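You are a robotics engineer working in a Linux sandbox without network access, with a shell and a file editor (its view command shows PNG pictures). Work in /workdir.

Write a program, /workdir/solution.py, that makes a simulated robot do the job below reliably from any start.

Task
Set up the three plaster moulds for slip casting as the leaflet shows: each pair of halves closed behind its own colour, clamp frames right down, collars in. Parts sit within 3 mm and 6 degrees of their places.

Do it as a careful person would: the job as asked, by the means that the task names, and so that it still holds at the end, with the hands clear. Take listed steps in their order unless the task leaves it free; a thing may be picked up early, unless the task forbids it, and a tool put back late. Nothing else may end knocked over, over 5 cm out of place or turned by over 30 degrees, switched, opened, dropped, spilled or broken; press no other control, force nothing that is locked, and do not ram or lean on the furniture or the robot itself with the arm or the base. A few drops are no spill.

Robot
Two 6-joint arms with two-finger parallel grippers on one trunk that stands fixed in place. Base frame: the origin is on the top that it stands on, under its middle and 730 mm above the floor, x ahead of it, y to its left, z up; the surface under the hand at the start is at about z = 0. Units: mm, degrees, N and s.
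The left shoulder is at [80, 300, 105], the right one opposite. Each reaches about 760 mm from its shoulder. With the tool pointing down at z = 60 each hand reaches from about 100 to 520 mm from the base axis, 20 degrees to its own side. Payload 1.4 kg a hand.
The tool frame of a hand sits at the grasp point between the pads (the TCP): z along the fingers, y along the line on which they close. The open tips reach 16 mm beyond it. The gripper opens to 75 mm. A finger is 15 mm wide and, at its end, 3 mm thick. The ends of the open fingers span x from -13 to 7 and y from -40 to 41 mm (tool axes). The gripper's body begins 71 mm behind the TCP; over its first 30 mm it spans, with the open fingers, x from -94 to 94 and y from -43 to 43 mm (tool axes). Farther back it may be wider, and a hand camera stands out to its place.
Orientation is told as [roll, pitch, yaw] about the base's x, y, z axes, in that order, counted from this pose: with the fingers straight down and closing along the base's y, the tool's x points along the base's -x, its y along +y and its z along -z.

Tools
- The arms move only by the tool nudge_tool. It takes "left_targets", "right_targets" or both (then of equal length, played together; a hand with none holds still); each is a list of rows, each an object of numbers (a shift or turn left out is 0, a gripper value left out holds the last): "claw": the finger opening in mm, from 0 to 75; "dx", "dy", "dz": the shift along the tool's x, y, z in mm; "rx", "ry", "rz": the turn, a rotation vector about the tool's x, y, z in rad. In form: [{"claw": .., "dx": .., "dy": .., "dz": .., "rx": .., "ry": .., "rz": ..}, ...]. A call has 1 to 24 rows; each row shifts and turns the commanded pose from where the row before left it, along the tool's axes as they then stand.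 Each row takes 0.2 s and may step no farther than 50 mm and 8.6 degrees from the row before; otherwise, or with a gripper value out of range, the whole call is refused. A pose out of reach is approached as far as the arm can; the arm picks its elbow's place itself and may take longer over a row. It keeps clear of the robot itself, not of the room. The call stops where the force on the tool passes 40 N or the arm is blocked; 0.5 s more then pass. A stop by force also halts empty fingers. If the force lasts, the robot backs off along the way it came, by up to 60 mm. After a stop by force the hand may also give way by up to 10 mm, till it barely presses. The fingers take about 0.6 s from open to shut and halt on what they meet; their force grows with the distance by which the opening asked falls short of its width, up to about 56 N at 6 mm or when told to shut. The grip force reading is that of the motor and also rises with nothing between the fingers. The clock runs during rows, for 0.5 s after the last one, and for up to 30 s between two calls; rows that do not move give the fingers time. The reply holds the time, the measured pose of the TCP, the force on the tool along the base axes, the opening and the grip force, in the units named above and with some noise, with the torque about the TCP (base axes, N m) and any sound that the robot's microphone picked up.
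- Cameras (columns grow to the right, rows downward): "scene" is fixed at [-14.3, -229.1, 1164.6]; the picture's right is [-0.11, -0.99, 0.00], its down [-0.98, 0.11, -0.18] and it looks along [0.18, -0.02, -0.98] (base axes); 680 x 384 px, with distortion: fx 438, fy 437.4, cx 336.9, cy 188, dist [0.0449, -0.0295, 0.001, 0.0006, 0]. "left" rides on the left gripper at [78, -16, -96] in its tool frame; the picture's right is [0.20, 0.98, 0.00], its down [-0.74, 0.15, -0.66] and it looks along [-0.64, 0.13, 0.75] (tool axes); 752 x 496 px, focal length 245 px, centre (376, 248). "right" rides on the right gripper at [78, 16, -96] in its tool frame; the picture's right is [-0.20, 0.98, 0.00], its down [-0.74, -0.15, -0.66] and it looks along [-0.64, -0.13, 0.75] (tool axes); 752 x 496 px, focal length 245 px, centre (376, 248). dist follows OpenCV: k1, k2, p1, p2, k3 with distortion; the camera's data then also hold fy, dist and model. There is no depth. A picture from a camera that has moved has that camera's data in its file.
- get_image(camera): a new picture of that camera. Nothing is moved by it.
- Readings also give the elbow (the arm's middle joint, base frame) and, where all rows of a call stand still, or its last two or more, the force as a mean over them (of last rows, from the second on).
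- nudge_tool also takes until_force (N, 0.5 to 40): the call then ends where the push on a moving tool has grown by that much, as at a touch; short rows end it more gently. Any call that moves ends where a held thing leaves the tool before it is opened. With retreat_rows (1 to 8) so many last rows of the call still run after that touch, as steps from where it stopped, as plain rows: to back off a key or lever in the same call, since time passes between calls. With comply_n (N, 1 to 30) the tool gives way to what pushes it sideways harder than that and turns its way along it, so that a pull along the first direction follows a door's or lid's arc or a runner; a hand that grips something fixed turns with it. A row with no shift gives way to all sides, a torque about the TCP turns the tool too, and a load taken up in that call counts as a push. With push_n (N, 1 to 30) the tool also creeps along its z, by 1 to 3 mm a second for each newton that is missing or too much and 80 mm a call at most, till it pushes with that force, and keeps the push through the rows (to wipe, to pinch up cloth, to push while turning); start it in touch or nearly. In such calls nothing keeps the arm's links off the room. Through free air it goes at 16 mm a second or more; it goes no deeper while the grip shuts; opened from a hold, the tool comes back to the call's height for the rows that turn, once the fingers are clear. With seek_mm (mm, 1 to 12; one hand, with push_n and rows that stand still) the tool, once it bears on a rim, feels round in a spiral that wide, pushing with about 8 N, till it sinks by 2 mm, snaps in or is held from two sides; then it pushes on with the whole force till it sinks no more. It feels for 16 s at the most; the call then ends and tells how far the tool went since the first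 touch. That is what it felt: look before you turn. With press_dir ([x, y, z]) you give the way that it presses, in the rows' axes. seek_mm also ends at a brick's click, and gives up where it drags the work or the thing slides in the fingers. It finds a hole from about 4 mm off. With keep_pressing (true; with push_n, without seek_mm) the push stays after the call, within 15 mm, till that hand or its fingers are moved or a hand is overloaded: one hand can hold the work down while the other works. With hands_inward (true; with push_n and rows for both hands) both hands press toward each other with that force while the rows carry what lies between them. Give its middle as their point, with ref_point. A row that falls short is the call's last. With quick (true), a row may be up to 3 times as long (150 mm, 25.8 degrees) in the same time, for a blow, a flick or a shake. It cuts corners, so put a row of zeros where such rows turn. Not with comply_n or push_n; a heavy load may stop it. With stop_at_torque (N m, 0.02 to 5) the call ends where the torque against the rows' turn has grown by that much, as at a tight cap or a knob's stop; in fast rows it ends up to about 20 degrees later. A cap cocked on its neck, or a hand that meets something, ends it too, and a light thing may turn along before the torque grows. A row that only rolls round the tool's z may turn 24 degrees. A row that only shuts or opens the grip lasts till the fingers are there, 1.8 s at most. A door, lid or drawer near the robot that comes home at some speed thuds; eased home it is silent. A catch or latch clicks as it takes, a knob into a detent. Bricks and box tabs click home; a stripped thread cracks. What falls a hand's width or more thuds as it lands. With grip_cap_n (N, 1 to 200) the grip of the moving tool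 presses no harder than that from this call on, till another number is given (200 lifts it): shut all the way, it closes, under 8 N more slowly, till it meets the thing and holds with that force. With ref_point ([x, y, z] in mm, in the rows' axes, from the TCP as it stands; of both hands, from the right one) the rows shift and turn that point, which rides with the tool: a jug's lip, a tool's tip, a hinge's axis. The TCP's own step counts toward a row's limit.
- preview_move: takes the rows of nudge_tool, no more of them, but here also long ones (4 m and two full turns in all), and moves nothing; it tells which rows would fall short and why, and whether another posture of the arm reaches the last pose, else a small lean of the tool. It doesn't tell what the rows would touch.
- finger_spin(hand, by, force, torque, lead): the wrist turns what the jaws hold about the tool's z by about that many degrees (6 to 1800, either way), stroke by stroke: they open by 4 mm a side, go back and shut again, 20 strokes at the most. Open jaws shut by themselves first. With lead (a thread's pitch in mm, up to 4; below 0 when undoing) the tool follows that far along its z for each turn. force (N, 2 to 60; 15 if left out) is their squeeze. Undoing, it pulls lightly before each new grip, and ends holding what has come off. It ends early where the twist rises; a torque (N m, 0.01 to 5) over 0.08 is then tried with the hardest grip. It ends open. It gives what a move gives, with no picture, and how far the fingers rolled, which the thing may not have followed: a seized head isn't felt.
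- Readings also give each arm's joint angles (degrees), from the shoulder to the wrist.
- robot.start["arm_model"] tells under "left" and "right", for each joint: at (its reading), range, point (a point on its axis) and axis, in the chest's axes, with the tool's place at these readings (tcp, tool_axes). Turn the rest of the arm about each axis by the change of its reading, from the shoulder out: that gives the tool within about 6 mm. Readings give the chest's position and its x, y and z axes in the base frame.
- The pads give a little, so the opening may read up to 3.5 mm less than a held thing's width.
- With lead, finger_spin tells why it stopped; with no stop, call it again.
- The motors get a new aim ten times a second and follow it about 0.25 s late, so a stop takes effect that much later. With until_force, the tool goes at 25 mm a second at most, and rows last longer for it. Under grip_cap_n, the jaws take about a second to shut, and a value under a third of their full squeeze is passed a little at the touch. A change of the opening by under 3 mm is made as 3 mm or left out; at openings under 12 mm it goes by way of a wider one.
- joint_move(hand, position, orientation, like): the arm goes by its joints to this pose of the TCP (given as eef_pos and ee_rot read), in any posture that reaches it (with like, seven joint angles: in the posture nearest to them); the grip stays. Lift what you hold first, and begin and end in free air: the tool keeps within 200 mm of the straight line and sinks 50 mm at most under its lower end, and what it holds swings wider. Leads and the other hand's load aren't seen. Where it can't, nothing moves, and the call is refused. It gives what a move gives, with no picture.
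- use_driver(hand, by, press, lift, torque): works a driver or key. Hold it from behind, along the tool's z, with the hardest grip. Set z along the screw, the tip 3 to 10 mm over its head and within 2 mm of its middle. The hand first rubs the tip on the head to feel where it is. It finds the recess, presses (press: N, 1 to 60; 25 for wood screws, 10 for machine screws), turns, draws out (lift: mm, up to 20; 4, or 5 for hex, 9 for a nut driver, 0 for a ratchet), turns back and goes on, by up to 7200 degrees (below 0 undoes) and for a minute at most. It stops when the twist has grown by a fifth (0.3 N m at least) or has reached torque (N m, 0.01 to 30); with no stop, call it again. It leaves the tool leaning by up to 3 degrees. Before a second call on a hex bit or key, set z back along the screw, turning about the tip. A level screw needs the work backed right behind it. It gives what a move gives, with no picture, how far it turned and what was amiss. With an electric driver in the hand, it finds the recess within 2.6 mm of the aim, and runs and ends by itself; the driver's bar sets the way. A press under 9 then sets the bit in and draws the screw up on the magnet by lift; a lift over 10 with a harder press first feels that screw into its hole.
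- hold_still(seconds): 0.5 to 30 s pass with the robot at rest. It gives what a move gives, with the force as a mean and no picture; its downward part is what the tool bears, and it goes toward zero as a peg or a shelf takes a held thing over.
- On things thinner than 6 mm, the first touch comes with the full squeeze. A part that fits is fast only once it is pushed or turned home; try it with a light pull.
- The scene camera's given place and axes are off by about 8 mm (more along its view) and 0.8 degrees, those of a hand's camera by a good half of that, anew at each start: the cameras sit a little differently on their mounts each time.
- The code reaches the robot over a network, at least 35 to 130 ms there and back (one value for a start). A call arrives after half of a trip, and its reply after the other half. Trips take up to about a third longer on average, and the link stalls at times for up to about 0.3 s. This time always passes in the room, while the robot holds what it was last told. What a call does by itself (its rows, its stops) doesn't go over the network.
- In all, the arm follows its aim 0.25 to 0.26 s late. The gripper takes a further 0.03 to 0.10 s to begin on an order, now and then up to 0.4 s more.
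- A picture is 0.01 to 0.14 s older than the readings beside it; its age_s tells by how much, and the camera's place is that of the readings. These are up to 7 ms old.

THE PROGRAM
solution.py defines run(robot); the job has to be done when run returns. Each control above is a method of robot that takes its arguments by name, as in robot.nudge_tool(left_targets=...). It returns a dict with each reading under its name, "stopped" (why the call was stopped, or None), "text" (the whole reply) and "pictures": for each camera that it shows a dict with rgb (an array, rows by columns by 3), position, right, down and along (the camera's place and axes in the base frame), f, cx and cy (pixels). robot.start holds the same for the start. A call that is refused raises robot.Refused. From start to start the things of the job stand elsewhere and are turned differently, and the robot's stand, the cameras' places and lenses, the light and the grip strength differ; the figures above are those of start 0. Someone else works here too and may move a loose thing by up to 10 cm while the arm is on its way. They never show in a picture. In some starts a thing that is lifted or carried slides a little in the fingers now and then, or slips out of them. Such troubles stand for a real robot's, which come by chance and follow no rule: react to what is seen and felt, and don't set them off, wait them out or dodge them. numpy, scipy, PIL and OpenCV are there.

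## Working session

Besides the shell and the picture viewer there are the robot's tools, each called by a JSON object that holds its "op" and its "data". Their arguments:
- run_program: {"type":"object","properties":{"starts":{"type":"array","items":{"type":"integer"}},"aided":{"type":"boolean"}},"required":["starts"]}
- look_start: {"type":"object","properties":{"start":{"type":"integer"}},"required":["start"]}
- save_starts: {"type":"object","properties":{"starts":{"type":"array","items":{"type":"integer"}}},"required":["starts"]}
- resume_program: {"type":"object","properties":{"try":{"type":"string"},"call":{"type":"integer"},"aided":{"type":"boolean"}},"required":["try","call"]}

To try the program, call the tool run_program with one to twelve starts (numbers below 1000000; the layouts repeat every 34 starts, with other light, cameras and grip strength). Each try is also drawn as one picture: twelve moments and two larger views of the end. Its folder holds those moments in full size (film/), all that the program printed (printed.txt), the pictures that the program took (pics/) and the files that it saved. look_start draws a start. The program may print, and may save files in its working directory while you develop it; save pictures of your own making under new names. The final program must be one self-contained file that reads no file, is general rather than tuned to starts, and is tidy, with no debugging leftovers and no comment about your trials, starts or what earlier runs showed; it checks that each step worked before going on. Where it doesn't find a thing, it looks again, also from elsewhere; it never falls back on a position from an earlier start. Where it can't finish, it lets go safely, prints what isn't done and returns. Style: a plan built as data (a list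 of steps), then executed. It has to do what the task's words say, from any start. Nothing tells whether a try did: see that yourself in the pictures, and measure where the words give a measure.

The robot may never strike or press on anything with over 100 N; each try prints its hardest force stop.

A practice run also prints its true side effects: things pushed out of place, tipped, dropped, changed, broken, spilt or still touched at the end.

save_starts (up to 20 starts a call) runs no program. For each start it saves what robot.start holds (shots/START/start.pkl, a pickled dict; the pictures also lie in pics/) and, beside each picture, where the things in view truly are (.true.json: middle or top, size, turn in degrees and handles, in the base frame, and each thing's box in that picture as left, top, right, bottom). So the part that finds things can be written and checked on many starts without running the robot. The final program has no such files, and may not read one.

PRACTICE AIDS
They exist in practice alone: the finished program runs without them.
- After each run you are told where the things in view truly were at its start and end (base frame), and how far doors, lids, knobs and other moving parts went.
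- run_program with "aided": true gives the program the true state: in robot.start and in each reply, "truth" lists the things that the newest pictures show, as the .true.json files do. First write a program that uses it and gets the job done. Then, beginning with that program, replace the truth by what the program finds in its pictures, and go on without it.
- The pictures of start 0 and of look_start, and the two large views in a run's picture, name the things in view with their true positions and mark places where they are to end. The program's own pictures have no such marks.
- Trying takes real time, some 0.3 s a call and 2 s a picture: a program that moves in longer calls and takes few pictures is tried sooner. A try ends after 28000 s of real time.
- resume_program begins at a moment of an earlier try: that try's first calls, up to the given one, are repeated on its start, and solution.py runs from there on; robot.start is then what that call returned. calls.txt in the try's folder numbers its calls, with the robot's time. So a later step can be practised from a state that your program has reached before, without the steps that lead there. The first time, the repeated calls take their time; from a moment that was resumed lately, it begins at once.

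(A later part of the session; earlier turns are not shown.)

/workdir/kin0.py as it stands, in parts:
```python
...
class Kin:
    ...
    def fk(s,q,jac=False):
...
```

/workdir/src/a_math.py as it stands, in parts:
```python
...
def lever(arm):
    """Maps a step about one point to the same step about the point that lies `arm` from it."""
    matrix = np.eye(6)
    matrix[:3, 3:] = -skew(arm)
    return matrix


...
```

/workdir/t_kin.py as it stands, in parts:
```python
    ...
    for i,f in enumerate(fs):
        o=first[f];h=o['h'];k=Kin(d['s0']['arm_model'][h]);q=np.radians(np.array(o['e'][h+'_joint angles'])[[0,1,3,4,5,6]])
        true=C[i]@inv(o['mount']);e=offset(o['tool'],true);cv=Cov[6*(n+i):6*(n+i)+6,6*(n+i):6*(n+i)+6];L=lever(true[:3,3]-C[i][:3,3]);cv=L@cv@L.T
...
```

View /workdir/v/a.png

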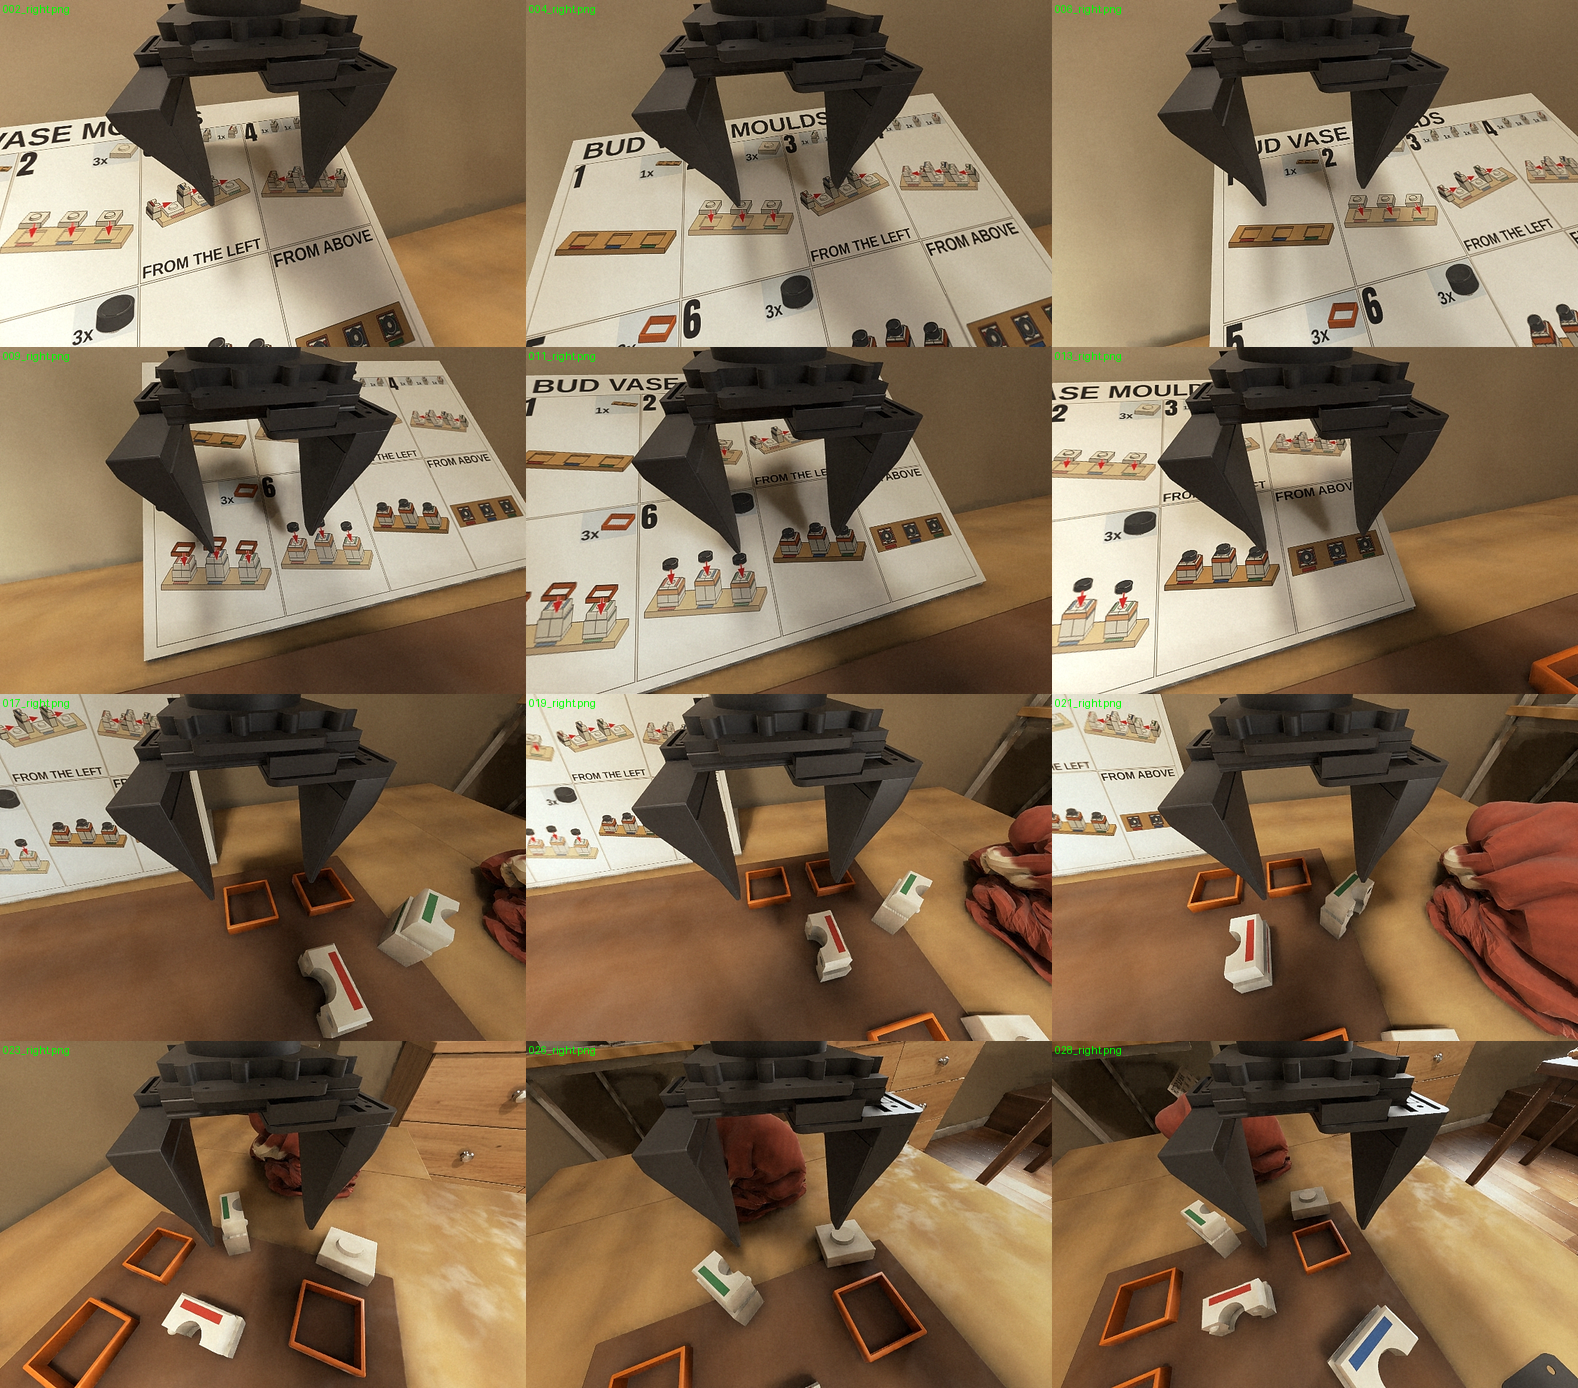

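```bash
cd /workdir && export OMP_NUM_THREADS=1 OPENBLAS_NUM_THREADS=1 && cat > t_kin2.py <<'EOF'
exec(open('common.py').read())
from kin0 import Kin
res=pickle.load(open('kinres.pkl','rb'));D=pickle.load(open('obs.pkl','rb'))
def grav(k,q):
    p,R,J,P_=k.fk(q,True)
    # crude point masses
    pts=[(1.5,(P_[1]+P_[2])/2,2),(1.0,(P_[2]+P_[3])/2,3),(0.45,P_[3]*.5+P_[4]*.5,4),(0.4,P_[4]*.5+P_[5]*.5,5),(0.7,p+R@[-40,0,-90],6)]
    t=np.zeros(6)
    for m,c,n in pts:
        for i in range(n): t[i]+=J[3:,i]@np.cross(c-P_[i],[0,0,-9.81*m])/1000
    return t
def feats(name,k,r):
    q,J,T=r['q'],r['J'],r['tool'];R=T[:3,:3];F=[];S=[]
    if 'o' in name: F.append(J);S+=[3*DEG]*6
    if 'g' in name: F.append(J*(q-k.q0));S+=[0.03]*6
    if 's' in name: F.append((J*grav(k,q))[:,1:5]);S+=[0.01]*4
    if 'b' in name: F.append(lever(T[:3,3]-k.pt[0]));S+=[15]*3+[2*DEG]*3
    if 'B' in name: F.append(np.eye(6)[:,:3]);S+=[15]*3
    if 't' in name: F.append(np.kron(np.eye(2),R));S+=[2]*3+[.3*DEG]*3
    if 'T' in name: F.append(np.kron(np.eye(2),R));S+=[15]*3+[3*DEG]*3
    if 'h' in name: F.append(J*np.sin(q));F.append(J*np.cos(q));S+=[1*DEG]*12
    return np.hstack(F),np.array(S)
for name in ['o','ot','oBt','obt','oT','bT','ost','ogt','osBt','obT','ogBt','osgBt','osgbT','oht','ohBt']:
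    line=[]
    for (st,h),L in res.items():
        k=Kin(D[st]['s0']['arm_model'][h]);L=[r for r in L if np.sqrt(np.trace(r['cov'][:3,:3]))<1.5]
        H=0;b=0
        for r in L:
            F,S=feats(name,k,r);W=np.linalg.inv(r['cov']+np.diag([.3**2]*3+[(.1*DEG)**2]*3));H=H+F.T@W@F;b=b+F.T@W@r['e']
        x=np.linalg.solve(H+np.diag(1/S**2),b)
        E=np.array([r['e']-feats(name,k,r)[0]@x for r in L])
        line.append('%.1f/%.2f'%(np.sqrt((E[:,:3]**2).sum(1).mean()),np.sqrt((E[:,3:]**2).sum(1).mean())/DEG))
        if name in('oBt','ost'): print('   ',st,h,len(L),(x[:6]/DEG).round(1),(x[6:]/S[6:]).round(1))
    print(name,len(S),' '.join(line))
EOF
python t_kin2.py
```

```text
o 6 3.9/1.04 2.3/1.00 6.2/1.24 3.4/1.05 4.0/0.50 6.1/0.56 3.1/0.65 5.3/0.63
ot 12 3.3/1.03 2.0/0.98 5.2/1.23 3.1/1.05 3.7/0.50 5.4/0.53 2.7/0.61 4.4/0.64
    11 right 23 [-0.3 -0.3  3.8 -5.   0.9 -2.2] [-0.4  0.3  0.5 -1.   0.4 -4.6  0.4  1.1 -0. ]
    11 left 23 [-0.4 -0.4  3.5 -2.7 -0.1 -0.3] [ 0.1 -0.   0.3 -0.6 -0.6 -3.6  0.4  1.2  0.1]
    23 right 22 [-1.2 -0.3  4.3 -6.9 -2.3  1.1] [-0.8  0.   0.7 -0.9  0.5 -4.8 -0.4  1.2  0.3]
    23 left 20 [-0.7 -0.1  5.6 -4.9 -0.3 -2. ] [ 0.3 -0.2  0.9 -0.6 -0.9 -4.9  0.1  0.4  0.1]
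    6 right 23 [ 0.4 -0.4  0.9  1.3  1.6 -0.4] [ 0.6  0.2 -0.2 -0.5  0.2 -1.8  0.3  0.6 -0.1]
    6 left 22 [ 0.1 -0.5  1.4  2.1  1.4  1.4] [ 1.  -0.1 -0.2 -0.1 -0.2 -2.8 -0.2  1.  -0.2]
    9 right 23 [-0.2 -0.5  1.2 -2.4 -0.1 -0.4] [-0.4  0.   0.  -0.4  0.1 -1.7  0.1  1.2  0.2]
    9 left 19 [-0.2 -0.3  0.1 -3.6 -0.4 -2. ] [-0.9 -0.  -0.1 -0.9 -0.3 -1.  -0.  -0.2  0. ]
oBt 15 2.3/0.99 1.8/0.98 2.8/1.18 2.3/1.04 1.3/0.50 1.1/0.51 1.4/0.62 1.5/0.63
obt 18 2.0/1.01 1.7/0.89 2.3/1.13 1.9/0.96 1.0/0.40 1.0/0.40 1.2/0.48 1.5/0.56
oT 12 3.3/1.03 2.0/0.98 5.2/1.22 3.1/1.05 3.7/0.50 5.4/0.53 2.7/0.61 4.4/0.64
bT 12 2.5/1.05 2.1/0.98 4.7/1.57 2.6/1.12 3.1/1.00 4.3/1.16 2.0/0.50 4.0/0.70
    11 right 23 [ 0.5 -2.3  2.4 -1.8  0.6 -1.4] [ 0.2 -0.3  1.7  5.3 -1.6 -0.1 -0.6  1.7  0.7 -0.1]
    11 left 23 [-0.3  0.1  2.7 -1.3 -0.1 -0.1] [ 0.  -0.5  0.5  2.  -0.2 -0.4 -2.9  0.3  1.1  0.2]
    23 right 22 [-1.  -5.1  3.2 -3.  -2.4  1.4] [ 0.5 -0.   1.7  5.8 -2.5  0.7 -0.3  0.7  0.7  0.1]
    23 left 20 [-0.2  1.4  1.4 -1.3 -0.4 -1.6] [-0.1 -0.2 -0.   2.5  0.2 -0.2 -4.1  0.1  0.7  0.2]
    6 right 23 [ 0.7  3.2  0.5  0.6  1.6 -0. ] [-0.3 -0.4  0.1  0.4  1.1 -0.5 -2.5  0.2  0.7 -0.2]
    6 left 22 [ 0.2  5.6 -0.4  1.2  1.5  1.6] [-0.5 -0.4 -0.8 -1.8  2.7  0.4 -4.9  0.3  1.   0.1]
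    9 right 23 [-0.1 -2.8  2.4 -1.4 -0.2 -0.3] [ 0.3 -0.3  1.5  3.5 -1.1  0.2  1.   0.6  0.8  0.1]
    9 left 19 [-0.2 -5.4  5.  -3.6 -0.6 -2. ] [ 0.5 -0.6  1.9  3.3 -2.5 -0.6  0.9 -0.8 -0.9  0.1]
ost 16 2.8/0.99 2.0/0.97 4.1/1.22 3.1/1.03 3.4/0.52 4.7/0.65 2.2/0.59 3.5/0.71
ogt 18 2.8/0.82 1.8/0.85 2.9/0.94 2.4/0.95 1.7/0.69 2.3/0.89 1.6/0.57 1.9/0.84
osBt 19 2.1/0.94 1.7/0.96 2.5/1.15 2.1/1.00 1.2/0.47 1.1/0.50 1.4/0.60 1.5/0.62
obT 18 2.0/1.01 1.8/0.89 2.3/1.12 2.0/0.96 1.0/0.40 1.0/0.40 1.2/0.47 1.5/0.56
ogBt 21 2.1/0.77 1.7/0.79 2.5/0.88 2.1/0.82 1.2/0.41 1.1/0.44 1.3/0.56 1.5/0.60
osgBt 25 2.1/0.76 1.7/0.77 2.5/0.87 2.1/0.80 1.2/0.41 1.1/0.43 1.3/0.56 1.4/0.60
osgbT 28 2.0/0.79 1.6/0.66 2.1/0.79 1.8/0.71 0.8/0.26 0.8/0.25 1.0/0.37 1.4/0.51
oht 24 2.7/0.82 1.6/0.84 2.8/0.91 2.2/0.91 1.6/0.67 2.0/0.86 1.5/0.56 1.8/0.82
ohBt 27 2.0/0.75 1.6/0.77 2.4/0.85 2.1/0.80 1.2/0.41 1.0/0.43 1.3/0.56 1.4/0.60
```

```bash
cd /workdir && export OMP_NUM_THREADS=1 OPENBLAS_NUM_THREADS=1 && cat > t_kin3.py <<'EOF'
exec(open('t_kin2.py').read().split("for name in")[0])
for (st,h),L in res.items():
    log=json.load(open(f'runs/008_start{st}/log.json'));qs=[(e['clock'],np.array(e[h+'_joint angles'])[[0,1,3,4,5,6]]) for e in log if 'clock' in e and h+'_joint angles' in e]
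    k=Kin(D[st]['s0']['arm_model'][h]);L=[r for r in L if np.sqrt(np.trace(r['cov'][:3,:3]))<1.5]
    H=0;b=0
    for r in L:
        F,S=feats('oBt',k,r);W=np.linalg.inv(r['cov']+np.diag([.3**2]*3+[(.1*DEG)**2]*3));H=H+F.T@W@F;b=b+F.T@W@r['e']
    x=np.linalg.solve(H+np.diag(1/S**2),b)
    if (st,h) not in[(23,'right'),(11,'left'),(6,'left')]: continue
    print(st,h,(x[:6]/DEG).round(1),x[6:12].round(1))
    for r in L:
        e=r['e']-feats('oBt',k,r)[0]@x;i=[c for c,_ in qs].index(r['ent']['clock']);dq=qs[i][1]-qs[i-1][1]
        print(np.degrees(r['q']).round().astype(int),'dq',dq.round().astype(int),'res',(np.linalg.solve(r['J'],e)/DEG).round(1),'tau',grav(k,r['q'])[1:].round(2))
EOF
python t_kin3.py
```

```text
11 left [-0.4 -0.4  3.5 -2.7 -0.1 -0.3] [ 1.9 -0.6  5.2 -1.3 -1.2 -7.1]
[  4 -10 103  53  92   3] dq [ 0  0  0 -1  0  0] res [-0.4  0.1 -0.3  0.1 -0.6 -0.3] tau [ 4.43  5.97  0.99 -0.02 -0.  ]
[  4 -10 103  53  92   3] dq [0 0 0 0 0 0] res [-0.5 -0.  -0.2  0.  -0.7 -0.4] tau [ 4.43  5.97  0.99 -0.02 -0.  ]
[  4 -10 103  53  92   3] dq [0 0 0 0 0 0] res [-0.4  0.  -0.3  0.1 -0.6 -0.3] tau [ 4.43  5.97  0.99 -0.02  0.  ]
[  4 -10 103  53  92   3] dq [0 0 0 0 0 0] res [-0.4  0.  -0.2  0.1 -0.6 -0.4] tau [ 4.42  5.97  1.   -0.02 -0.  ]
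[  4 -10 103  53  92   3] dq [0 0 0 0 0 0] res [-0.4  0.1 -0.3  0.1 -0.6 -0.3] tau [ 4.43  5.97  0.99 -0.02  0.  ]
[ 0 15 84 80 91  1] dq [ -4  26 -19  27  -2  -3] res [ 0.1 -0.6  0.7 -1.1  0.  -0. ] tau [ 7.46  5.23  0.17 -0.01  0.  ]
[  5  14  86  81  90 -42] dq [  5  -1   2   1   0 -43] res [-0.3 -0.4  0.7 -0.6 -0.2  0.8] tau [ 7.25  5.18  0.12 -0.02 -0.  ]
[  8   6  95  80  90 -89] dq [  3  -8   9  -1   0 -47] res [-0.1  0.2 -0.2  0.3 -0.3  1. ] tau [ 6.14  5.21  0.14 -0.03 -0.  ]
[-17  10  93  78  91  30] dq [-25   4  -2  -2   0 120] res [ 0.  -0.3  0.2 -0.2 -0.1 -1.3] tau [6.66 5.19 0.12 0.01 0.  ]
[-21   3 101  77  91  76] dq [-4 -7  8 -1  0 46] res [ 0.1 -0.1  0.1  0.1 -0.1 -1. ] tau [5.66 5.21 0.14 0.02 0.  ]
[-26   1 103  77  91  36] dq [ -5  -2   2   0   0 -40] res [-0.1 -0.  -0.  -0.  -0.4  0.8] tau [5.28 5.19 0.12 0.01 0.  ]
[  7  -6 109  77  90  36] dq [32 -7  6  0 -1  0] res [-0.  -0.8  0.4 -0.2  0.2 -0.2] tau [ 4.29  5.21  0.14  0.02 -0.  ]
[ 4 10 92 59 92  5] dq [ -3  16 -17 -18   2 -31] res [ 0.1 -0.  -0.1  0.5 -0.1  1. ] tau [ 7.16  5.7   0.63 -0.01 -0.  ]
[ 10  14  86  57  83 -16] dq [  6   4  -6  -2  -9 -22] res [-0.   0.1 -0.3  0.1  0.3  0.9] tau [ 7.81  5.8   0.74  0.06 -0.  ]
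[ 26  22  79  86  94 -32] dq [ 16   9  -8  29  12 -16] res [-0.2 -0.5  0.5 -0.9 -0.4  0.2] tau [ 8.26  5.03 -0.03 -0.06  0.  ]
[ 39  20  83  78  91 -40] dq [12 -2  4 -7 -4 -8] res [-0.   0.   0.3 -0.   0.3  0.4] tau [ 8.06  5.18  0.11 -0.02 -0.  ]
[ 48  27  78  75  90 -14] dq [10  8 -6 -3  0 26] res [ 0.1  0.1  0.3  0.   0.7 -1. ] tau [ 9.13  5.2   0.13 -0.01  0.  ]
[ 61  20  92  70  90 -27] dq [ 13  -7  14  -6   0 -13] res [ 0.1  0.9 -0.7  0.7  0.5  0.9] tau [ 8.09  5.11  0.09 -0.02 -0.  ]
[ 56  -4 114  52  89  -6] dq [ -5 -25  22 -18  -1  22] res [ 0.6  0.8 -0.6  0.8  0.7 -0.6] tau [5.03 5.67 0.62 0.01 0.  ]
[31  7 98 77 72 -9] dq [-25  11 -15  25 -17  -4] res [ 0.8 -0.3  0.2 -0.7  0.8  0.8] tau [ 6.14  5.14  0.07  0.18 -0.01]
[ 21   8  97  82 107  20] dq [-10   1  -2   4  36  29] res [ 0.2 -0.6  0.8 -1.  -0.  -0.8] tau [ 6.24  5.03 -0.04 -0.16  0.01]
[ 4 -5 95 62 94  5] dq [-17 -13  -2 -19 -13 -16] res [-0.1 -0.3  0.2  0.7  0.5  0.2] tau [ 5.03  5.77  0.84 -0.03  0.  ]
[ 0 24 74 81 91  1] dq [ -4  30 -22  19  -3  -4] res [ 0.1 -0.6  1.  -1.1 -0.1 -0.1] tau [ 8.75  5.21  0.16 -0.01  0.  ]
23 right [-1.2 -0.3  4.3 -6.9 -2.3  1.1] [-11.3   0.3  10.3  -1.7   0.9  -9.6]
[  4 -10 102  53  92   3] dq [ 0  0  0 -2  0  0] res [-1.   0.2 -1.1  1.1 -1.5 -1.1] tau [ 4.53  5.97  0.99 -0.02  0.  ]
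[  4 -10 102  53  92   3] dq [0 0 0 0 0 0] res [-0.3  0.2 -0.6  0.5 -0.5 -0.5] tau [ 4.53  5.97  0.99 -0.02  0.  ]
[  4 -10 102  53  92   3] dq [0 0 0 0 0 0] res [-1.1  0.2 -1.1  1.1 -1.5 -1.1] tau [ 4.53  5.97  0.99 -0.02  0.  ]
[  4 -10 102  53  92   3] dq [0 0 0 0 0 0] res [-0.8  0.2 -1.   1.  -1.4 -1. ] tau [ 4.53  5.97  0.99 -0.02  0.  ]
[  4 -10 102  53  92   3] dq [0 0 0 0 0 0] res [-1.   0.2 -1.   1.  -1.4 -1. ] tau [ 4.53  5.97  0.99 -0.02  0.  ]
[ 0 15 84 79 91  1] dq [ -4  25 -19  26  -1  -2] res [-0.  -0.5  0.5 -1.  -0.  -0.2] tau [ 7.49  5.23  0.17 -0.01  0.  ]
[  6  14  86  80  90 -42] dq [  5  -1   2   1   0 -43] res [-0.5 -0.  -0.1 -0.  -0.4  0.5] tau [ 7.26  5.19  0.13 -0.02 -0.  ]
[  8   6  95  80  90 -89] dq [  3  -8   9  -1   0 -47] res [ 0.8 -0.2  0.4 -0.4  0.7  3. ] tau [ 6.12  5.21  0.14 -0.03 -0.  ]
[-17  10  93  78  91  31] dq [-25   4  -2  -2   0 120] res [-0.  -0.1 -0.1  0.2 -0.3 -1.3] tau [6.65 5.18 0.11 0.01 0.  ]
[-21   3 101  77  91  76] dq [-4 -7  8 -1  0 46] res [-0.   0.2 -0.4  0.4 -0.3 -1.3] tau [5.67 5.21 0.13 0.02 0.  ]
[-26   0 103  77  91  36] dq [ -5  -3   2   0   0 -40] res [-0.7  0.3 -0.4  0.3 -0.9  0. ] tau [5.28 5.2  0.13 0.01 0.  ]
[  7  -7 110  77  90  36] dq [32 -7  7  0 -1  0] res [-0.  -0.5  0.1  0.1  0.2 -0.5] tau [ 4.24  5.22  0.15  0.02 -0.  ]
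[ 3 10 93 59 92  5] dq [ -3  16 -16 -18   2 -31] res [-0.1  0.2 -0.2  0.5 -0.6  0.6] tau [ 7.11  5.69  0.62 -0.01  0.  ]
[ 10  14  86  57  83 -17] dq [  6   4  -7  -2  -9 -22] res [-0.1 -0.1 -0.1  0.1  0.3  0.9] tau [7.84 5.79 0.73 0.06 0.  ]
[ 26  22  80  85  94 -32] dq [ 17   8  -6  28  12 -16] res [-0.1 -0.9  1.2 -1.3 -0.4  0.3] tau [ 8.25  5.02 -0.05 -0.06 -0.  ]
[ 39  19  84  78  91 -40] dq [13 -3  4 -7 -4 -8] res [-0.  -0.1  0.5  0.3  0.5  0.4] tau [ 8.01  5.18  0.1  -0.03 -0.  ]
[ 61  21  91  70  90 -27] dq [ 12  -6  13  -6   0 -14] res [0.  0.8 0.  0.2 0.4 0.5] tau [ 8.14  5.12  0.1  -0.02 -0.  ]
[ 56  -4 114  51  89  -5] dq [ -5 -25  23 -18  -2  22] res [ 0.4  1.1 -0.6  0.4  0.5 -0.5] tau [5.08 5.67 0.63 0.01 0.  ]
[31  7 98 76 72 -9] dq [-25  11 -16  25 -17  -4] res [ 1.  -0.5  0.5 -1.3  1.1  1.2] tau [ 6.2   5.16  0.09  0.18 -0.01]
[ 21   7  98  81 107  20] dq [-10   0  -1   5  35  29] res [-0.2 -0.8  0.5 -0.5 -0.6 -1.4] tau [ 6.15  5.04 -0.04 -0.16  0.01]
[ 5 -5 96 62 94  5] dq [-16 -13  -2 -19 -13 -15] res [ 0.1 -0.3  0.3  0.5  0.7  0.2] tau [ 5.01  5.77  0.83 -0.03  0.  ]
[ 0 25 74 80 91  1] dq [ -4  30 -22  18  -3  -4] res [ 0.2 -1.   1.2 -1.6  0.2  0.1] tau [ 8.81  5.23  0.17 -0.01  0.  ]
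6 left [ 0.1 -0.5  1.4  2.1  1.4  1.4] [15.1 -1.9 -3.2 -0.1 -0.3 -5.7]
[  4 -10 102  53  92   3] dq [ 0  0  0 -1  0  0] res [-0.4  0.2 -0.4  0.3 -0.4 -0.1] tau [ 4.48  5.96  0.99 -0.02 -0.  ]
[  4 -10 103  53  92   3] dq [0 0 0 0 0 0] res [-0.4  0.2 -0.3  0.3 -0.4 -0.1] tau [ 4.48  5.97  0.99 -0.02  0.  ]
[  4 -10 103  53  92   3] dq [0 0 0 0 0 0] res [-0.3  0.1 -0.3  0.3 -0.3 -0.1] tau [ 4.48  5.97  0.99 -0.02  0.  ]
[  4 -10 103  53  92   3] dq [0 0 0 0 0 0] res [-0.3  0.1 -0.3  0.3 -0.3 -0.1] tau [ 4.48  5.97  0.99 -0.02  0.  ]
[  4 -10 103  53  92   3] dq [0 0 0 0 0 0] res [-0.3  0.1 -0.3  0.3 -0.3 -0.1] tau [ 4.48  5.97  0.99 -0.02  0.  ]
[ 0 15 84 79 90  1] dq [ -4  25 -19  26  -2  -2] res [ 0.1 -0.5  0.6 -0.7 -0.  -0. ] tau [ 7.49  5.23  0.17 -0.01  0.  ]
[  6  14  86  81  90 -42] dq [  5  -1   2   1   0 -43] res [-0.3 -0.3  0.4 -0.4 -0.2  0.2] tau [ 7.31  5.18  0.12 -0.02 -0.  ]
[  8   6  95  80  90 -89] dq [  3  -8   9  -1   0 -47] res [-0.3  0.2 -0.1  0.2 -0.3  0.1] tau [ 6.16  5.2   0.13 -0.03 -0.  ]
[-17  10  93  78  90  31] dq [-25   4  -2  -2   0 120] res [-0.1 -0.1  0.4 -0.3 -0.3 -0.4] tau [6.67 5.18 0.11 0.01 0.  ]
[-21   3 100  78  90  77] dq [-4 -7  7  0  0 46] res [-0.1  0.   0.2 -0.1 -0.2 -0.5] tau [5.7  5.2  0.13 0.02 0.  ]
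[-26   1 103  77  90  36] dq [ -5  -3   3   0   0 -41] res [-0.2  0.1  0.2 -0.2 -0.4 -0.2] tau [5.28 5.19 0.12 0.01 0.  ]
[  6  -6 109  77  90  36] dq [32 -7  6  0 -1  0] res [-0.3 -0.2  0.  -0.2 -0.1 -0.5] tau [4.31 5.21 0.13 0.02 0.  ]
[ 4 10 92 59 91  5] dq [ -3  16 -17 -18   2 -31] res [ 0.1  0.  -0.2  0.2 -0.2  0.1] tau [ 7.14  5.7   0.63 -0.01 -0.  ]
[ 10  14  86  57  83 -16] dq [  6   4  -7  -2  -9 -21] res [-0.2 -0.  -0.   0.1 -0.1  0.2] tau [ 7.85  5.8   0.74  0.06 -0.  ]
[ 26  22  80  85  94 -32] dq [ 16   8  -6  28  12 -16] res [-0.1 -0.3  0.3 -0.4 -0.1  0.1] tau [ 8.24  5.03 -0.04 -0.06 -0.  ]
[ 39  20  83  79  91 -40] dq [13 -2  3 -6 -3 -8] res [ 0.2  0.2 -0.1  0.2  0.3  0.2] tau [ 8.12  5.17  0.09 -0.03 -0.  ]
[ 49  27  78  75  90 -14] dq [10  7 -5 -4 -1 26] res [ 0.2  0.4 -0.4  0.5  0.6 -0.2] tau [ 9.1   5.2   0.13 -0.01  0.  ]
[ 62  21  91  70  90 -27] dq [ 13  -6  13  -5   0 -13] res [ 0.2  0.4 -0.2  0.3  0.5  0.2] tau [ 8.15  5.11  0.09 -0.01 -0.  ]
[31  7 98 77 71 -9] dq [-26  11 -16  25 -18  -4] res [ 0.6 -0.2 -0.2 -0.1  0.6  0.6] tau [ 6.17  5.15  0.08  0.18 -0.01]
[ 21   8  97  82 107  20] dq [-10   1  -1   4  36  30] res [ 0.1 -0.6  0.4 -0.6  0.  -0.4] tau [ 6.21  5.03 -0.04 -0.16  0.01]
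[ 4 -5 95 63 94  5] dq [-16 -13  -2 -19 -13 -15] res [-0.1 -0.   0.   0.1 -0.1 -0. ] tau [ 5.05  5.77  0.83 -0.03  0.  ]
[ 0 24 74 80 90  1] dq [ -4  29 -22  18  -3  -4] res [ 0.1 -0.4  0.7 -0.8 -0.1 -0. ] tau [ 8.76  5.23  0.18 -0.01  0.  ]
```

```bash
cd /workdir && export OMP_NUM_THREADS=1 OPENBLAS_NUM_THREADS=1 && cat > t_kin3.py <<'EOF'
exec(open('t_kin2.py').read().split("for name in")[0])
f0=feats
def feats(name,k,r):
    F,S=f0(name,k,r)
    if 'k' in name: F=np.hstack([r['J']*r['lash'],F]);S=np.r_[[1*DEG]*6,S]
    if 'c' in name: F=np.hstack([F,np.eye(6)[:,3:]]);S=np.r_[S,[2*DEG]*3]
    return F,S
for (st,h),L in res.items():
    log=json.load(open(f'runs/008_start{st}/log.json'));qs=[(e['clock'],np.array(e[h+'_joint angles'])[[0,1,3,4,5,6]]) for e in log if 'clock' in e and h+'_joint angles' in e]
    s=np.zeros(6);S={}
    for (c0,a),(c,b) in zip(qs,qs[1:]): s=np.clip(s-(b-a)/0.8,-1,1);S[c]=s
    for r in L: r['lash']=S[r['ent']['clock']]
for name in ['okt','oktB','oktb','oktBs','oktBg','oktBh','oktbs','oktbg','oktbsg']:
    line=[]
    for (st,h),L in res.items():
        k=Kin(D[st]['s0']['arm_model'][h]);L=[r for r in L if np.sqrt(np.trace(r['cov'][:3,:3]))<1.5][4:]
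        H=0;b=0
        for r in L:
            F,S=feats(name,k,r);W=np.linalg.inv(r['cov']+np.diag([.3**2]*3+[(.1*DEG)**2]*3));H=H+F.T@W@F;b=b+F.T@W@r['e']
        x=np.linalg.solve(H+np.diag(1/S**2),b)
        E=np.array([r['e']-feats(name,k,r)[0]@x for r in L])
        line.append('%.1f/%.2f'%(np.sqrt((E[:,:3]**2).sum(1).mean()),np.sqrt((E[:,3:]**2).sum(1).mean())/DEG))
        if name in('oktB','oktbs'): print('   ',st,h[0],len(L),(x[:6]/DEG).round(1),(x[6:12]/DEG).round(1),(x[12:]/np.where(S[12:]>1,1,DEG)).round(1))
    print(name,len(S),' '.join(line))
EOF
python t_kin3.py
```

```text
okt 18 3.2/0.87 1.5/0.67 4.8/0.91 2.7/0.70 3.3/0.44 4.8/0.55 2.7/0.59 4.1/0.75
    11 r 19 [ 0.2  0.1 -0.   0.3  0.3  0.6] [-0.2 -0.   1.4 -3.   0.8 -2.2] [-6.6  3.9  2.3 -1.7  0.8 -5.6  0.1  0.3 -0. ]
    11 l 19 [0.1 0.1 0.  0.3 0.2 0.7] [-0.2 -0.4  1.2 -0.7 -0.2 -0.4] [ 1.7  0.2 -1.5 -1.  -1.3 -4.2  0.1  0.4  0.1]
    23 r 18 [0.1 0.2 0.1 0.5 0.3 0.6] [-1.2 -0.2  2.  -4.8 -2.4  1. ] [-11.9  -0.7   5.7  -1.5   1.3  -4.4  -0.1   0.4  -0. ]
    23 l 16 [0.1 0.1 0.  0.4 0.2 0.8] [-0.5 -0.1  3.3 -2.8 -0.4 -2.1] [ 3.8 -2.8  8.6 -1.3 -1.7 -5.1  0.1  0.2  0.1]
    6 r 19 [ 0.1  0.  -0.1  0.1  0.1  0.2] [ 0.4 -0.2  0.2  1.9  1.5 -0.4] [ 8.6  2.7 -4.8 -0.8  0.4 -2.7  0.1  0.2 -0. ]
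    6 l 18 [ 0.1  0.1 -0.   0.2  0.1  0.2] [ 0.2 -0.4  0.5  2.8  1.5  1.4] [14.6 -1.6 -4.7 -0.1 -0.4 -3.8 -0.   0.3 -0. ]
    9 r 19 [ 0.1  0.  -0.   0.1  0.2  0.2] [-0.1 -0.4  0.2 -1.5 -0.1 -0.4] [-5.7 -0.3 -2.  -0.8  0.2 -1.8  0.   0.3  0. ]
    9 l 15 [0.1 0.1 0.1 0.1 0.1 0.1] [-0.3 -0.4 -0.1 -3.3 -0.5 -2.1] [-13.3   0.   -2.3  -2.3  -0.7  -1.6  -0.   -0.1   0. ]
oktB 21 2.0/0.79 1.4/0.68 2.2/0.78 2.0/0.67 1.1/0.40 0.8/0.42 1.2/0.56 1.6/0.61
oktb 24 1.8/0.81 1.3/0.58 1.7/0.75 1.5/0.60 0.7/0.29 0.7/0.28 1.0/0.39 1.6/0.50
oktBs 25 1.9/0.76 1.3/0.63 2.0/0.75 1.8/0.62 1.0/0.38 0.8/0.39 1.2/0.54 1.6/0.61
oktBg 27 1.9/0.69 1.4/0.58 2.1/0.63 1.8/0.56 1.0/0.35 0.8/0.37 1.2/0.53 1.6/0.61
oktBh 33 1.8/0.69 1.4/0.57 2.0/0.60 1.8/0.55 1.0/0.35 0.7/0.36 1.2/0.52 1.5/0.59
    11 r 19 [ 0.2  0.  -0.   0.3  0.3  0.5] [ 0.3  0.5  1.5 -2.9  0.5 -2.3] [ 0.  -0.   0.5  1.3 -5.9  3.7  4.6 -0.2 -0.6 -0.6 -1.8  0.7 -2.8  0.1  0.1 -0. ]
    11 l 19 [0.1 0.1 0.  0.3 0.2 0.6] [-0.7  0.1  2.7 -1.3 -0.3 -0.4] [ 0.1 -0.2  0.7  1.   2.8 -0.1  3.1 -0.1 -1.1 -0.4 -1.2 -1.3 -2.   0.1  0.   0. ]
    23 r 18 [0.2 0.1 0.1 0.5 0.3 0.6] [-0.6  0.9  1.8 -4.1 -2.8  1. ] [  0.   -0.1   0.4   1.6 -10.6  -1.4   5.3  -0.1  -1.3  -0.7  -1.8   1.3  -2.   -0.1  -0.   -0. ]
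    23 l 16 [ 0.1  0.  -0.   0.4  0.2  0.7] [-0.1  0.4  2.9 -2.4 -0.7 -2.2] [ 0.1  0.   0.4  2.2  4.8 -2.6  9.5  0.1 -1.   0.6 -1.6 -1.5 -2.2  0.1 -0.1  0.1]
    6 r 19 [ 0.1  0.  -0.   0.1  0.1  0.2] [-0.6  0.7  1.1  1.7  1.5 -0.5] [ 0.  -0.1  0.6  1.1  9.5  2.8 -1.8  0.  -1.   0.9 -1.   0.4 -0.6  0.  -0.2  0. ]
    6 l 18 [0.1 0.1 0.  0.2 0.1 0.2] [ 0.4 -0.1  1.8  2.   1.7  1.3] [ 0.1 -0.1  0.4  0.8 15.5 -2.5 -0.3 -0.4 -0.9  0.2 -0.2 -0.8 -2.8  0.   0.1 -0. ]
    9 r 19 [ 0.1 -0.  -0.   0.1  0.1  0.1] [-0.1  0.8  1.3 -1.8 -0.2 -0.4] [ 0.  -0.2  0.6  1.  -5.  -0.1  1.   0.1 -1.1 -0.1 -0.9  0.3 -0.1 -0.  -0.1  0. ]
    9 l 15 [0.1 0.1 0.1 0.1 0.1 0.1] [-1.1  0.6  1.5 -3.8 -0.5 -2.1] [  0.   -0.2   0.6   0.8 -12.2  -0.4   1.8  -0.1  -1.1  -0.8  -2.1  -0.9   0.   -0.   -0.4   0. ]
oktbs 28 1.8/0.79 1.3/0.54 1.6/0.73 1.4/0.54 0.6/0.24 0.6/0.25 0.9/0.35 1.6/0.49
oktbg 30 1.7/0.73 1.3/0.48 1.7/0.59 1.5/0.49 0.6/0.21 0.5/0.20 0.9/0.35 1.6/0.50
oktbsg 34 1.7/0.74 1.3/0.48 1.7/0.59 1.5/0.49 0.6/0.20 0.5/0.19 0.9/0.34 1.5/0.49
```

```bash
cd /workdir && export OMP_NUM_THREADS=1 OPENBLAS_NUM_THREADS=1 && cat > t_model.py <<'EOF'
exec(open('common.py').read())
for st in (0,5):
    s=pickle.load(open(f'shots/{st}/start.pkl','rb'))
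    if st==0: print([k for k in s if k!='pictures'])
    for h in HANDS[st>0:]: print(st,h,s['arm_model'][h], s[h+'_eef_pos'],s[h+'_ee_rot'],s['chest position'])
EOF
python t_model.py; cat t_fric.py; python t_fric.py | head -70
```

```text
['stopped', 'text', 'clock', 'left_eef_pos', 'left_ee_rot', 'left_contact_force', 'left_wrist_torque', 'left_grip_width', 'left_finger_force', 'left_joint angles', 'left_elbow', 'right_eef_pos', 'right_ee_rot', 'right_contact_force', 'right_wrist_torque', 'right_grip_width', 'right_finger_force', 'right_joint angles', 'right_elbow', 'chest position', 'chest axes', 'arm_model']
0 left {'at': [0.52, 25.25, 0.0, 75.34, 80.12, 89.32, 0.72], 'range': [[-148.0, 173.0], [-88.0, 118.0], [0.0, 0.0], [2.0, 175.0], [-88.0, 88.0], [2.0, 178.0], [-118.0, 118.0]], 'point': [[60.0, 300.0, -40.9], [80.0, 299.8, 0.0], [80.0, 299.8, 0.0], [192.6, 298.8, 238.8], [444.4, 296.5, 252.8], [483.0, 296.2, 178.3], [443.1, 296.1, 143.5]], 'axis': [[0.0, 0.0, -1.0], [0.0091, 1.0, 0.0], [0.0, 0.0, 0.0], [0.0091, 1.0, 0.0], [0.0091, 1.0, 0.0], [0.9999, -0.0091, -0.0122], [0.0123, 0.0118, 0.9999]], 'slides': [False, False, False, False, False, False, False], 'tcp': [397.5, 294.4, 13.1], 'tool_axes': [[-0.9999, -0.0035, 0.0123], [-0.0037, 0.9999, -0.0117], [-0.0123, -0.0118, -0.9999]]} [397.4, 294.4, 118.2] [-0.7, 0.7, 0.2] [-0.1, -0.0, 104.9]
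0 right {'at': [0.59, 25.5, 0.0, 73.46, 81.74, 89.36, 0.87], 'range': [[-148.0, 173.0], [-88.0, 118.0], [0.0, 0.0], [2.0, 175.0], [-88.0, 88.0], [2.0, 178.0], [-118.0, 118.0]], 'point': [[60.0, -300.0, -40.9], [80.0, -299.8, 0.0], [80.0, -299.8, 0.0], [193.6, -298.6, 238.3], [445.0, -296.0, 259.5], [483.6, -295.7, 185.0], [443.6, -295.7, 150.2]], 'axis': [[0.0, 0.0, 1.0], [-0.0103, 0.9999, 0.0], [0.0, 0.0, 0.0], [-0.0103, 0.9999, 0.0], [-0.0103, 0.9999, 0.0], [-0.9999, -0.0103, 0.0121], [-0.0122, 0.011, -0.9999]], 'slides': [False, False, False, False, False, False, False], 'tcp': [398.1, -294.0, 19.7], 'tool_axes': [[-0.9999, 0.005, 0.0122], [0.0051, 0.9999, 0.011], [-0.0122, 0.011, -0.9999]]} [398.0, -294.0, 124.7] [0.6, 0.7, -0.3] [-0.1, -0.0, 104.9]
5 right {'at': [0.5, 25.36, 0.0, 73.63, 81.68, 89.31, 0.19], 'range': [[-148.0, 173.0], [-88.0, 118.0], [0.0, 0.0], [2.0, 175.0], [-88.0, 88.0], [2.0, 178.0], [-118.0, 118.0]], 'point': [[60.0, -300.0, -40.9], [80.0, -299.8, 0.0], [80.0, -299.8, 0.0], [193.1, -298.8, 238.6], [444.4, -296.6, 259.6], [483.0, -296.3, 185.1], [443.1, -296.2, 150.3]], 'axis': [[0.0, 0.0, 1.0], [-0.0087, 1.0, 0.0], [0.0, 0.0, 0.0], [-0.0087, 1.0, 0.0], [-0.0087, 1.0, 0.0], [-0.9999, -0.0087, 0.0117], [-0.0118, 0.012, -0.9999]], 'slides': [False, False, False, False, False, False, False], 'tcp': [397.6, -294.9, 19.8], 'tool_axes': [[-0.9999, -0.0053, 0.0117], [-0.0052, 0.9999, 0.0121], [-0.0118, 0.012, -0.9999]]} [397.5, -294.9, 125.0] [0.7, 0.7, 0.3] [-0.1, 0.0, 104.9]
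import json,pickle,numpy as np
from kin0 import *
np.set_printoptions(precision=2,suppress=True,linewidth=170,floatmode='fixed')
L=json.load(open('runs/007_start7/log.json'))
K={h:Kin(L[0]['arm_model'][h]) for h in('left','right')}
n=0
for e in L[1:]:
    h=e['hand'];k=K[h];p,R=map(np.array,e['cmd'])
    qc,err=k.ik(p,R);q=np.array(e[h+'_joint angles'])[[0,1,3,4,5,6]]
    n+=1
    if h=='right' and (n<70 or (n>100 and n<122)): print(e['tag'].ljust(8),np.array(e[h+'_eef_pos'])-p,np.degrees(qc)-q,np.array(e[h+'_contact_force']))
init     [-3.00 -2.50 -0.80] [ 0.30 -0.10 -0.24 -0.66  0.80  1.30] [ 1.30  0.80 -0.50]
still    [-3.20 -2.00 -0.80] [ 0.20 -0.10 -0.14 -0.66  0.70  0.80] [-0.10  0.80 -0.10]
still    [-3.20 -2.00 -0.80] [ 0.20 -0.10 -0.14 -0.66  0.70  0.80] [0.40 0.60 0.80]
ax0 2    [-5.00 -2.40 -0.80] [ 0.11  0.16 -0.71 -0.54  0.70  0.61] [-2.10 -0.90 -0.30]
ax0 4    [-6.00 -2.40 -0.60] [ 0.01  0.52 -1.00 -0.42  0.70  0.41] [-2.80 -1.60 -0.90]
ax0 6    [-6.60 -1.50  0.90] [-0.18  0.88 -1.09 -0.30  0.70  0.22] [-2.80 -0.90 -1.40]
ax0 8    [-5.80  0.40  1.90] [-0.27  0.95 -0.88 -0.17  0.70  0.13] [-2.80 -2.00 -1.60]
ax0 10   [-6.40  0.10  1.70] [-0.26  1.12 -1.18 -0.04  0.70 -0.06] [-3.00 -1.10 -0.60]
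ax0 12   [-6.00  0.90  1.60] [-0.34  1.09 -1.09  0.09  0.70 -0.24] [-3.20 -1.90 -0.90]
ax0 14   [-4.90  1.40  2.20] [-0.33  1.06 -0.89  0.23  0.70 -0.33] [-2.90 -1.40 -2.10]
ax0 16   [-4.60  2.20  2.20] [-0.41  0.94 -0.71  0.17  0.70 -0.41] [-3.00 -1.60 -1.20]
ax0 14   [-2.70  2.30  2.40] [-0.23  0.56 -0.19  0.03  0.70 -0.23] [-2.90 -1.50 -1.20]
ax0 12   [-0.80  2.60  2.50] [-0.04  0.19  0.31 -0.11  0.70 -0.04] [-1.00  0.00  0.60]
ax0 10   [1.20 2.90 2.70] [ 0.04 -0.18  0.82 -0.24  0.70  0.14] [0.70 0.50 0.60]
ax0 8    [2.00 3.10 2.10] [ 0.13 -0.55  1.22 -0.37  0.70  0.23] [0.80 1.70 1.90]
ax0 6    [ 1.60  1.90 -0.40] [ 0.22 -0.82  0.91 -0.50  0.70  0.42] [1.50 2.10 0.80]
ax0 4    [ 1.90  1.00 -1.80] [ 0.31 -1.18  1.10 -0.62  0.70  0.61] [2.90 2.00 1.00]
ax0 2    [ 1.80 -0.20 -3.80] [ 0.51 -1.54  0.99 -0.74  0.70  0.71] [2.90 1.40 0.50]
ax0 0    [ 2.10 -0.70 -3.70] [ 0.60 -1.50  0.96 -0.66  0.70  0.70] [3.90 1.10 0.80]
ax0 -2   [ 1.70 -0.40 -3.60] [ 0.50 -1.46  0.94 -0.68  0.70  0.70] [2.60 1.80 0.50]
ax0 -4   [ 1.00 -1.10 -3.50] [ 0.50 -1.32  0.71 -0.69  0.70  0.70] [4.00 1.90 1.10]
ax0 -6   [ 1.30 -1.20 -3.30] [ 0.60 -1.28  0.67 -0.60  0.70  0.80] [3.20 0.90 0.90]
ax0 -8   [ 1.60 -1.50 -3.70] [ 0.60 -1.33  0.64 -0.61  0.70  0.80] [2.70 1.40 1.40]
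ax0 -10  [ 1.90  0.00 -3.60] [ 0.51 -1.58  0.99 -0.61  0.70  0.71] [3.30 2.10 1.00]
ax0 -12  [ 1.70 -0.70 -2.90] [ 0.62 -1.33  0.84 -0.71  0.70  0.82] [2.40 1.50 0.40]
ax0 -14  [ 2.60  0.20 -2.70] [ 0.52 -1.58  1.29 -0.81  0.70  0.72] [3.50 1.50 1.30]
ax0 -16  [ 1.50  0.00 -2.90] [ 0.43 -1.43  0.94 -0.71  0.70  0.63] [2.40 1.60 0.80]
ax0 -14  [-0.30 -0.10 -3.00] [ 0.32 -1.08  0.49 -0.61  0.70  0.42] [ 2.30  0.40 -0.10]
ax0 -12  [-2.10 -0.30 -3.10] [ 0.12 -0.73  0.04 -0.51  0.70  0.22] [ 0.50 -0.20 -0.60]
ax0 -10  [-3.80 -0.60 -3.20] [ 0.01 -0.38 -0.41 -0.41  0.70  0.11] [-0.90 -0.70 -1.80]
ax0 -8   [-4.30 -0.70 -2.10] [ 0.00 -0.03 -0.56 -0.31  0.70 -0.10] [-2.30 -0.10 -1.40]
ax0 -6   [-5.70 -0.20 -1.50] [-0.20  0.22 -0.93 -0.20  0.60 -0.30] [-2.50 -1.40 -0.90]
ax0 -4   [-5.90  0.60 -0.20] [-0.40  0.58 -0.89 -0.09  0.60 -0.50] [-2.60 -1.10 -0.50]
ax0 -2   [-5.50  1.70  1.50] [-0.50  0.94 -0.86  0.02  0.60 -0.50] [-3.00 -0.80 -1.20]
ax0 0    [-4.50  2.30  1.90] [-0.40  0.90 -0.74  0.14  0.60 -0.40] [-3.30 -0.40 -1.10]
ax1 2    [-4.40  0.50  1.60] [-0.24  1.07 -1.00  0.23  0.60 -0.14] [-2.20 -1.70 -0.80]
ax1 4    [-3.90 -0.90  1.10] [ 0.01  1.05 -1.17  0.32  0.60  0.01] [-3.10 -1.90 -2.00]
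ax1 6    [-2.40 -0.10  1.50] [ 0.07  0.83 -0.75  0.32  0.60  0.27] [-3.00 -2.60 -2.00]
ax1 8    [-1.60 -1.40  1.80] [ 0.32  0.91 -0.83  0.31  0.60  0.52] [-2.20 -2.50 -1.70]
ax1 10   [-1.20 -2.20  1.10] [ 0.47  0.80 -0.81  0.31  0.60  0.67] [-2.50 -2.40 -0.80]
ax1 12   [-0.90 -1.80  1.60] [ 0.41  0.89 -0.70  0.31  0.60  0.61] [-2.20 -2.90 -1.80]
ax1 14   [-0.90 -1.80  1.10] [ 0.46  0.77 -0.79  0.32  0.60  0.56] [-2.80 -2.80 -0.90]
ax1 16   [-1.50 -2.50  1.80] [ 0.50  1.07 -0.99  0.32  0.60  0.60] [-2.60 -3.00 -2.50]
ax1 14   [-1.10 -0.40  1.40] [ 0.26  0.57 -0.49  0.22  0.60  0.36] [-1.50 -1.70 -0.90]
ax1 12   [-0.90  1.30  1.50] [ 0.01  0.29 -0.10  0.11  0.60  0.11] [-1.70 -1.20 -1.00]
ax1 10   [-0.40  2.80  1.50] [-0.03 -0.00  0.29  0.01  0.60 -0.13] [-0.10 -0.30  0.30]
ax1 8    [0.00 4.40 1.50] [-0.18 -0.19  0.67 -0.09  0.60 -0.28] [ 0.10  1.00 -0.20]
ax1 6    [-0.40  5.90  1.00] [-0.43 -0.47  0.95 -0.18  0.60 -0.53] [0.60 1.00 0.60]
ax1 4    [-0.80  5.50 -0.40] [-0.49 -0.75  0.93 -0.28  0.60 -0.59] [2.40 1.40 1.30]
ax1 2    [-1.00  5.70 -1.10] [-0.54 -1.03  1.00 -0.37  0.60 -0.54] [1.70 1.60 1.10]
ax1 0    [-0.20  5.00 -2.00] [-0.40 -1.20  1.06 -0.46  0.60 -0.40] [1.70 2.10 0.40]
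ax1 -2   [-0.60  4.30 -3.70] [-0.25 -1.48  0.93 -0.55  0.60 -0.35] [2.30 2.20 0.70]
ax1 -4   [-1.00  4.20 -3.50] [-0.31 -1.45  0.89 -0.64  0.60 -0.41] [2.50 1.80 1.30]
ax1 -6   [-1.50  4.90 -3.20] [-0.48 -1.52  1.04 -0.72  0.60 -0.48] [2.40 3.80 0.70]
ax1 -8   [-1.60  4.50 -3.10] [-0.44 -1.49  1.09 -0.80  0.60 -0.54] [3.00 2.10 1.00]
ax1 -10  [-2.00  3.90 -2.80] [-0.40 -1.35  0.94 -0.78  0.60 -0.50] [2.00 2.40 0.30]
ax1 -12  [-1.90  4.20 -3.60] [-0.47 -1.42  0.78 -0.66  0.60 -0.47] [2.10 2.20 0.50]
ax1 -14  [-1.00  4.10 -3.30] [-0.34 -1.48  1.02 -0.74  0.60 -0.34] [2.50 1.50 1.00]
ax1 -16  [-0.60  4.50 -2.90] [-0.41 -1.54  1.15 -0.81  0.60 -0.41] [3.20 2.20 1.20]
ax1 -14  [-0.60  2.70 -3.00] [-0.14 -1.38  0.82 -0.64  0.60 -0.14] [3.50 2.50 0.40]
ax1 -12  [-0.70  0.80 -3.10] [ 0.13 -1.12  0.48 -0.56  0.60  0.13] [2.50 1.60 0.60]
ax1 -10  [-1.30 -0.70 -2.80] [ 0.20 -0.85  0.14 -0.48  0.60  0.40] [0.50 0.40 0.80]
ax1 -8   [-1.60 -2.00 -3.00] [ 0.36 -0.59 -0.11 -0.50  0.60  0.66] [ 0.80 -0.40  0.00]
ax1 -6   [-1.80 -3.50 -3.00] [ 0.52 -0.32 -0.46 -0.42  0.60  0.72] [ 0.30 -1.00 -0.20]
ax1 -4   [-3.10 -4.10 -3.00] [ 0.49 -0.05 -0.81 -0.34  0.60  0.69] [-0.10 -1.60 -2.00]
ax1 -2   [-1.80 -3.80 -1.30] [ 0.55  0.22 -0.67 -0.25  0.60  0.75] [-1.10 -2.40 -1.40]
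ax1 0    [-2.80 -4.10 -0.80] [ 0.50  0.40 -0.94 -0.16  0.60  0.70] [-1.90 -1.40 -1.70]
ax2 2    [-1.10 -2.10 -0.60] [ 0.40  0.39 -0.78  0.29  0.60  0.50] [-1.80 -1.50 -1.30]
ax2 4    [-0.90 -2.10 -0.80] [ 0.40  0.38 -0.83  0.34  0.60  0.60] [-2.50 -2.00 -1.10]
rot0 2   [-0.30 -1.10 -0.90] [-0.30 -0.15  0.01 -0.23 -0.92 -0.29] [-0.40 -1.20 -0.50]
```

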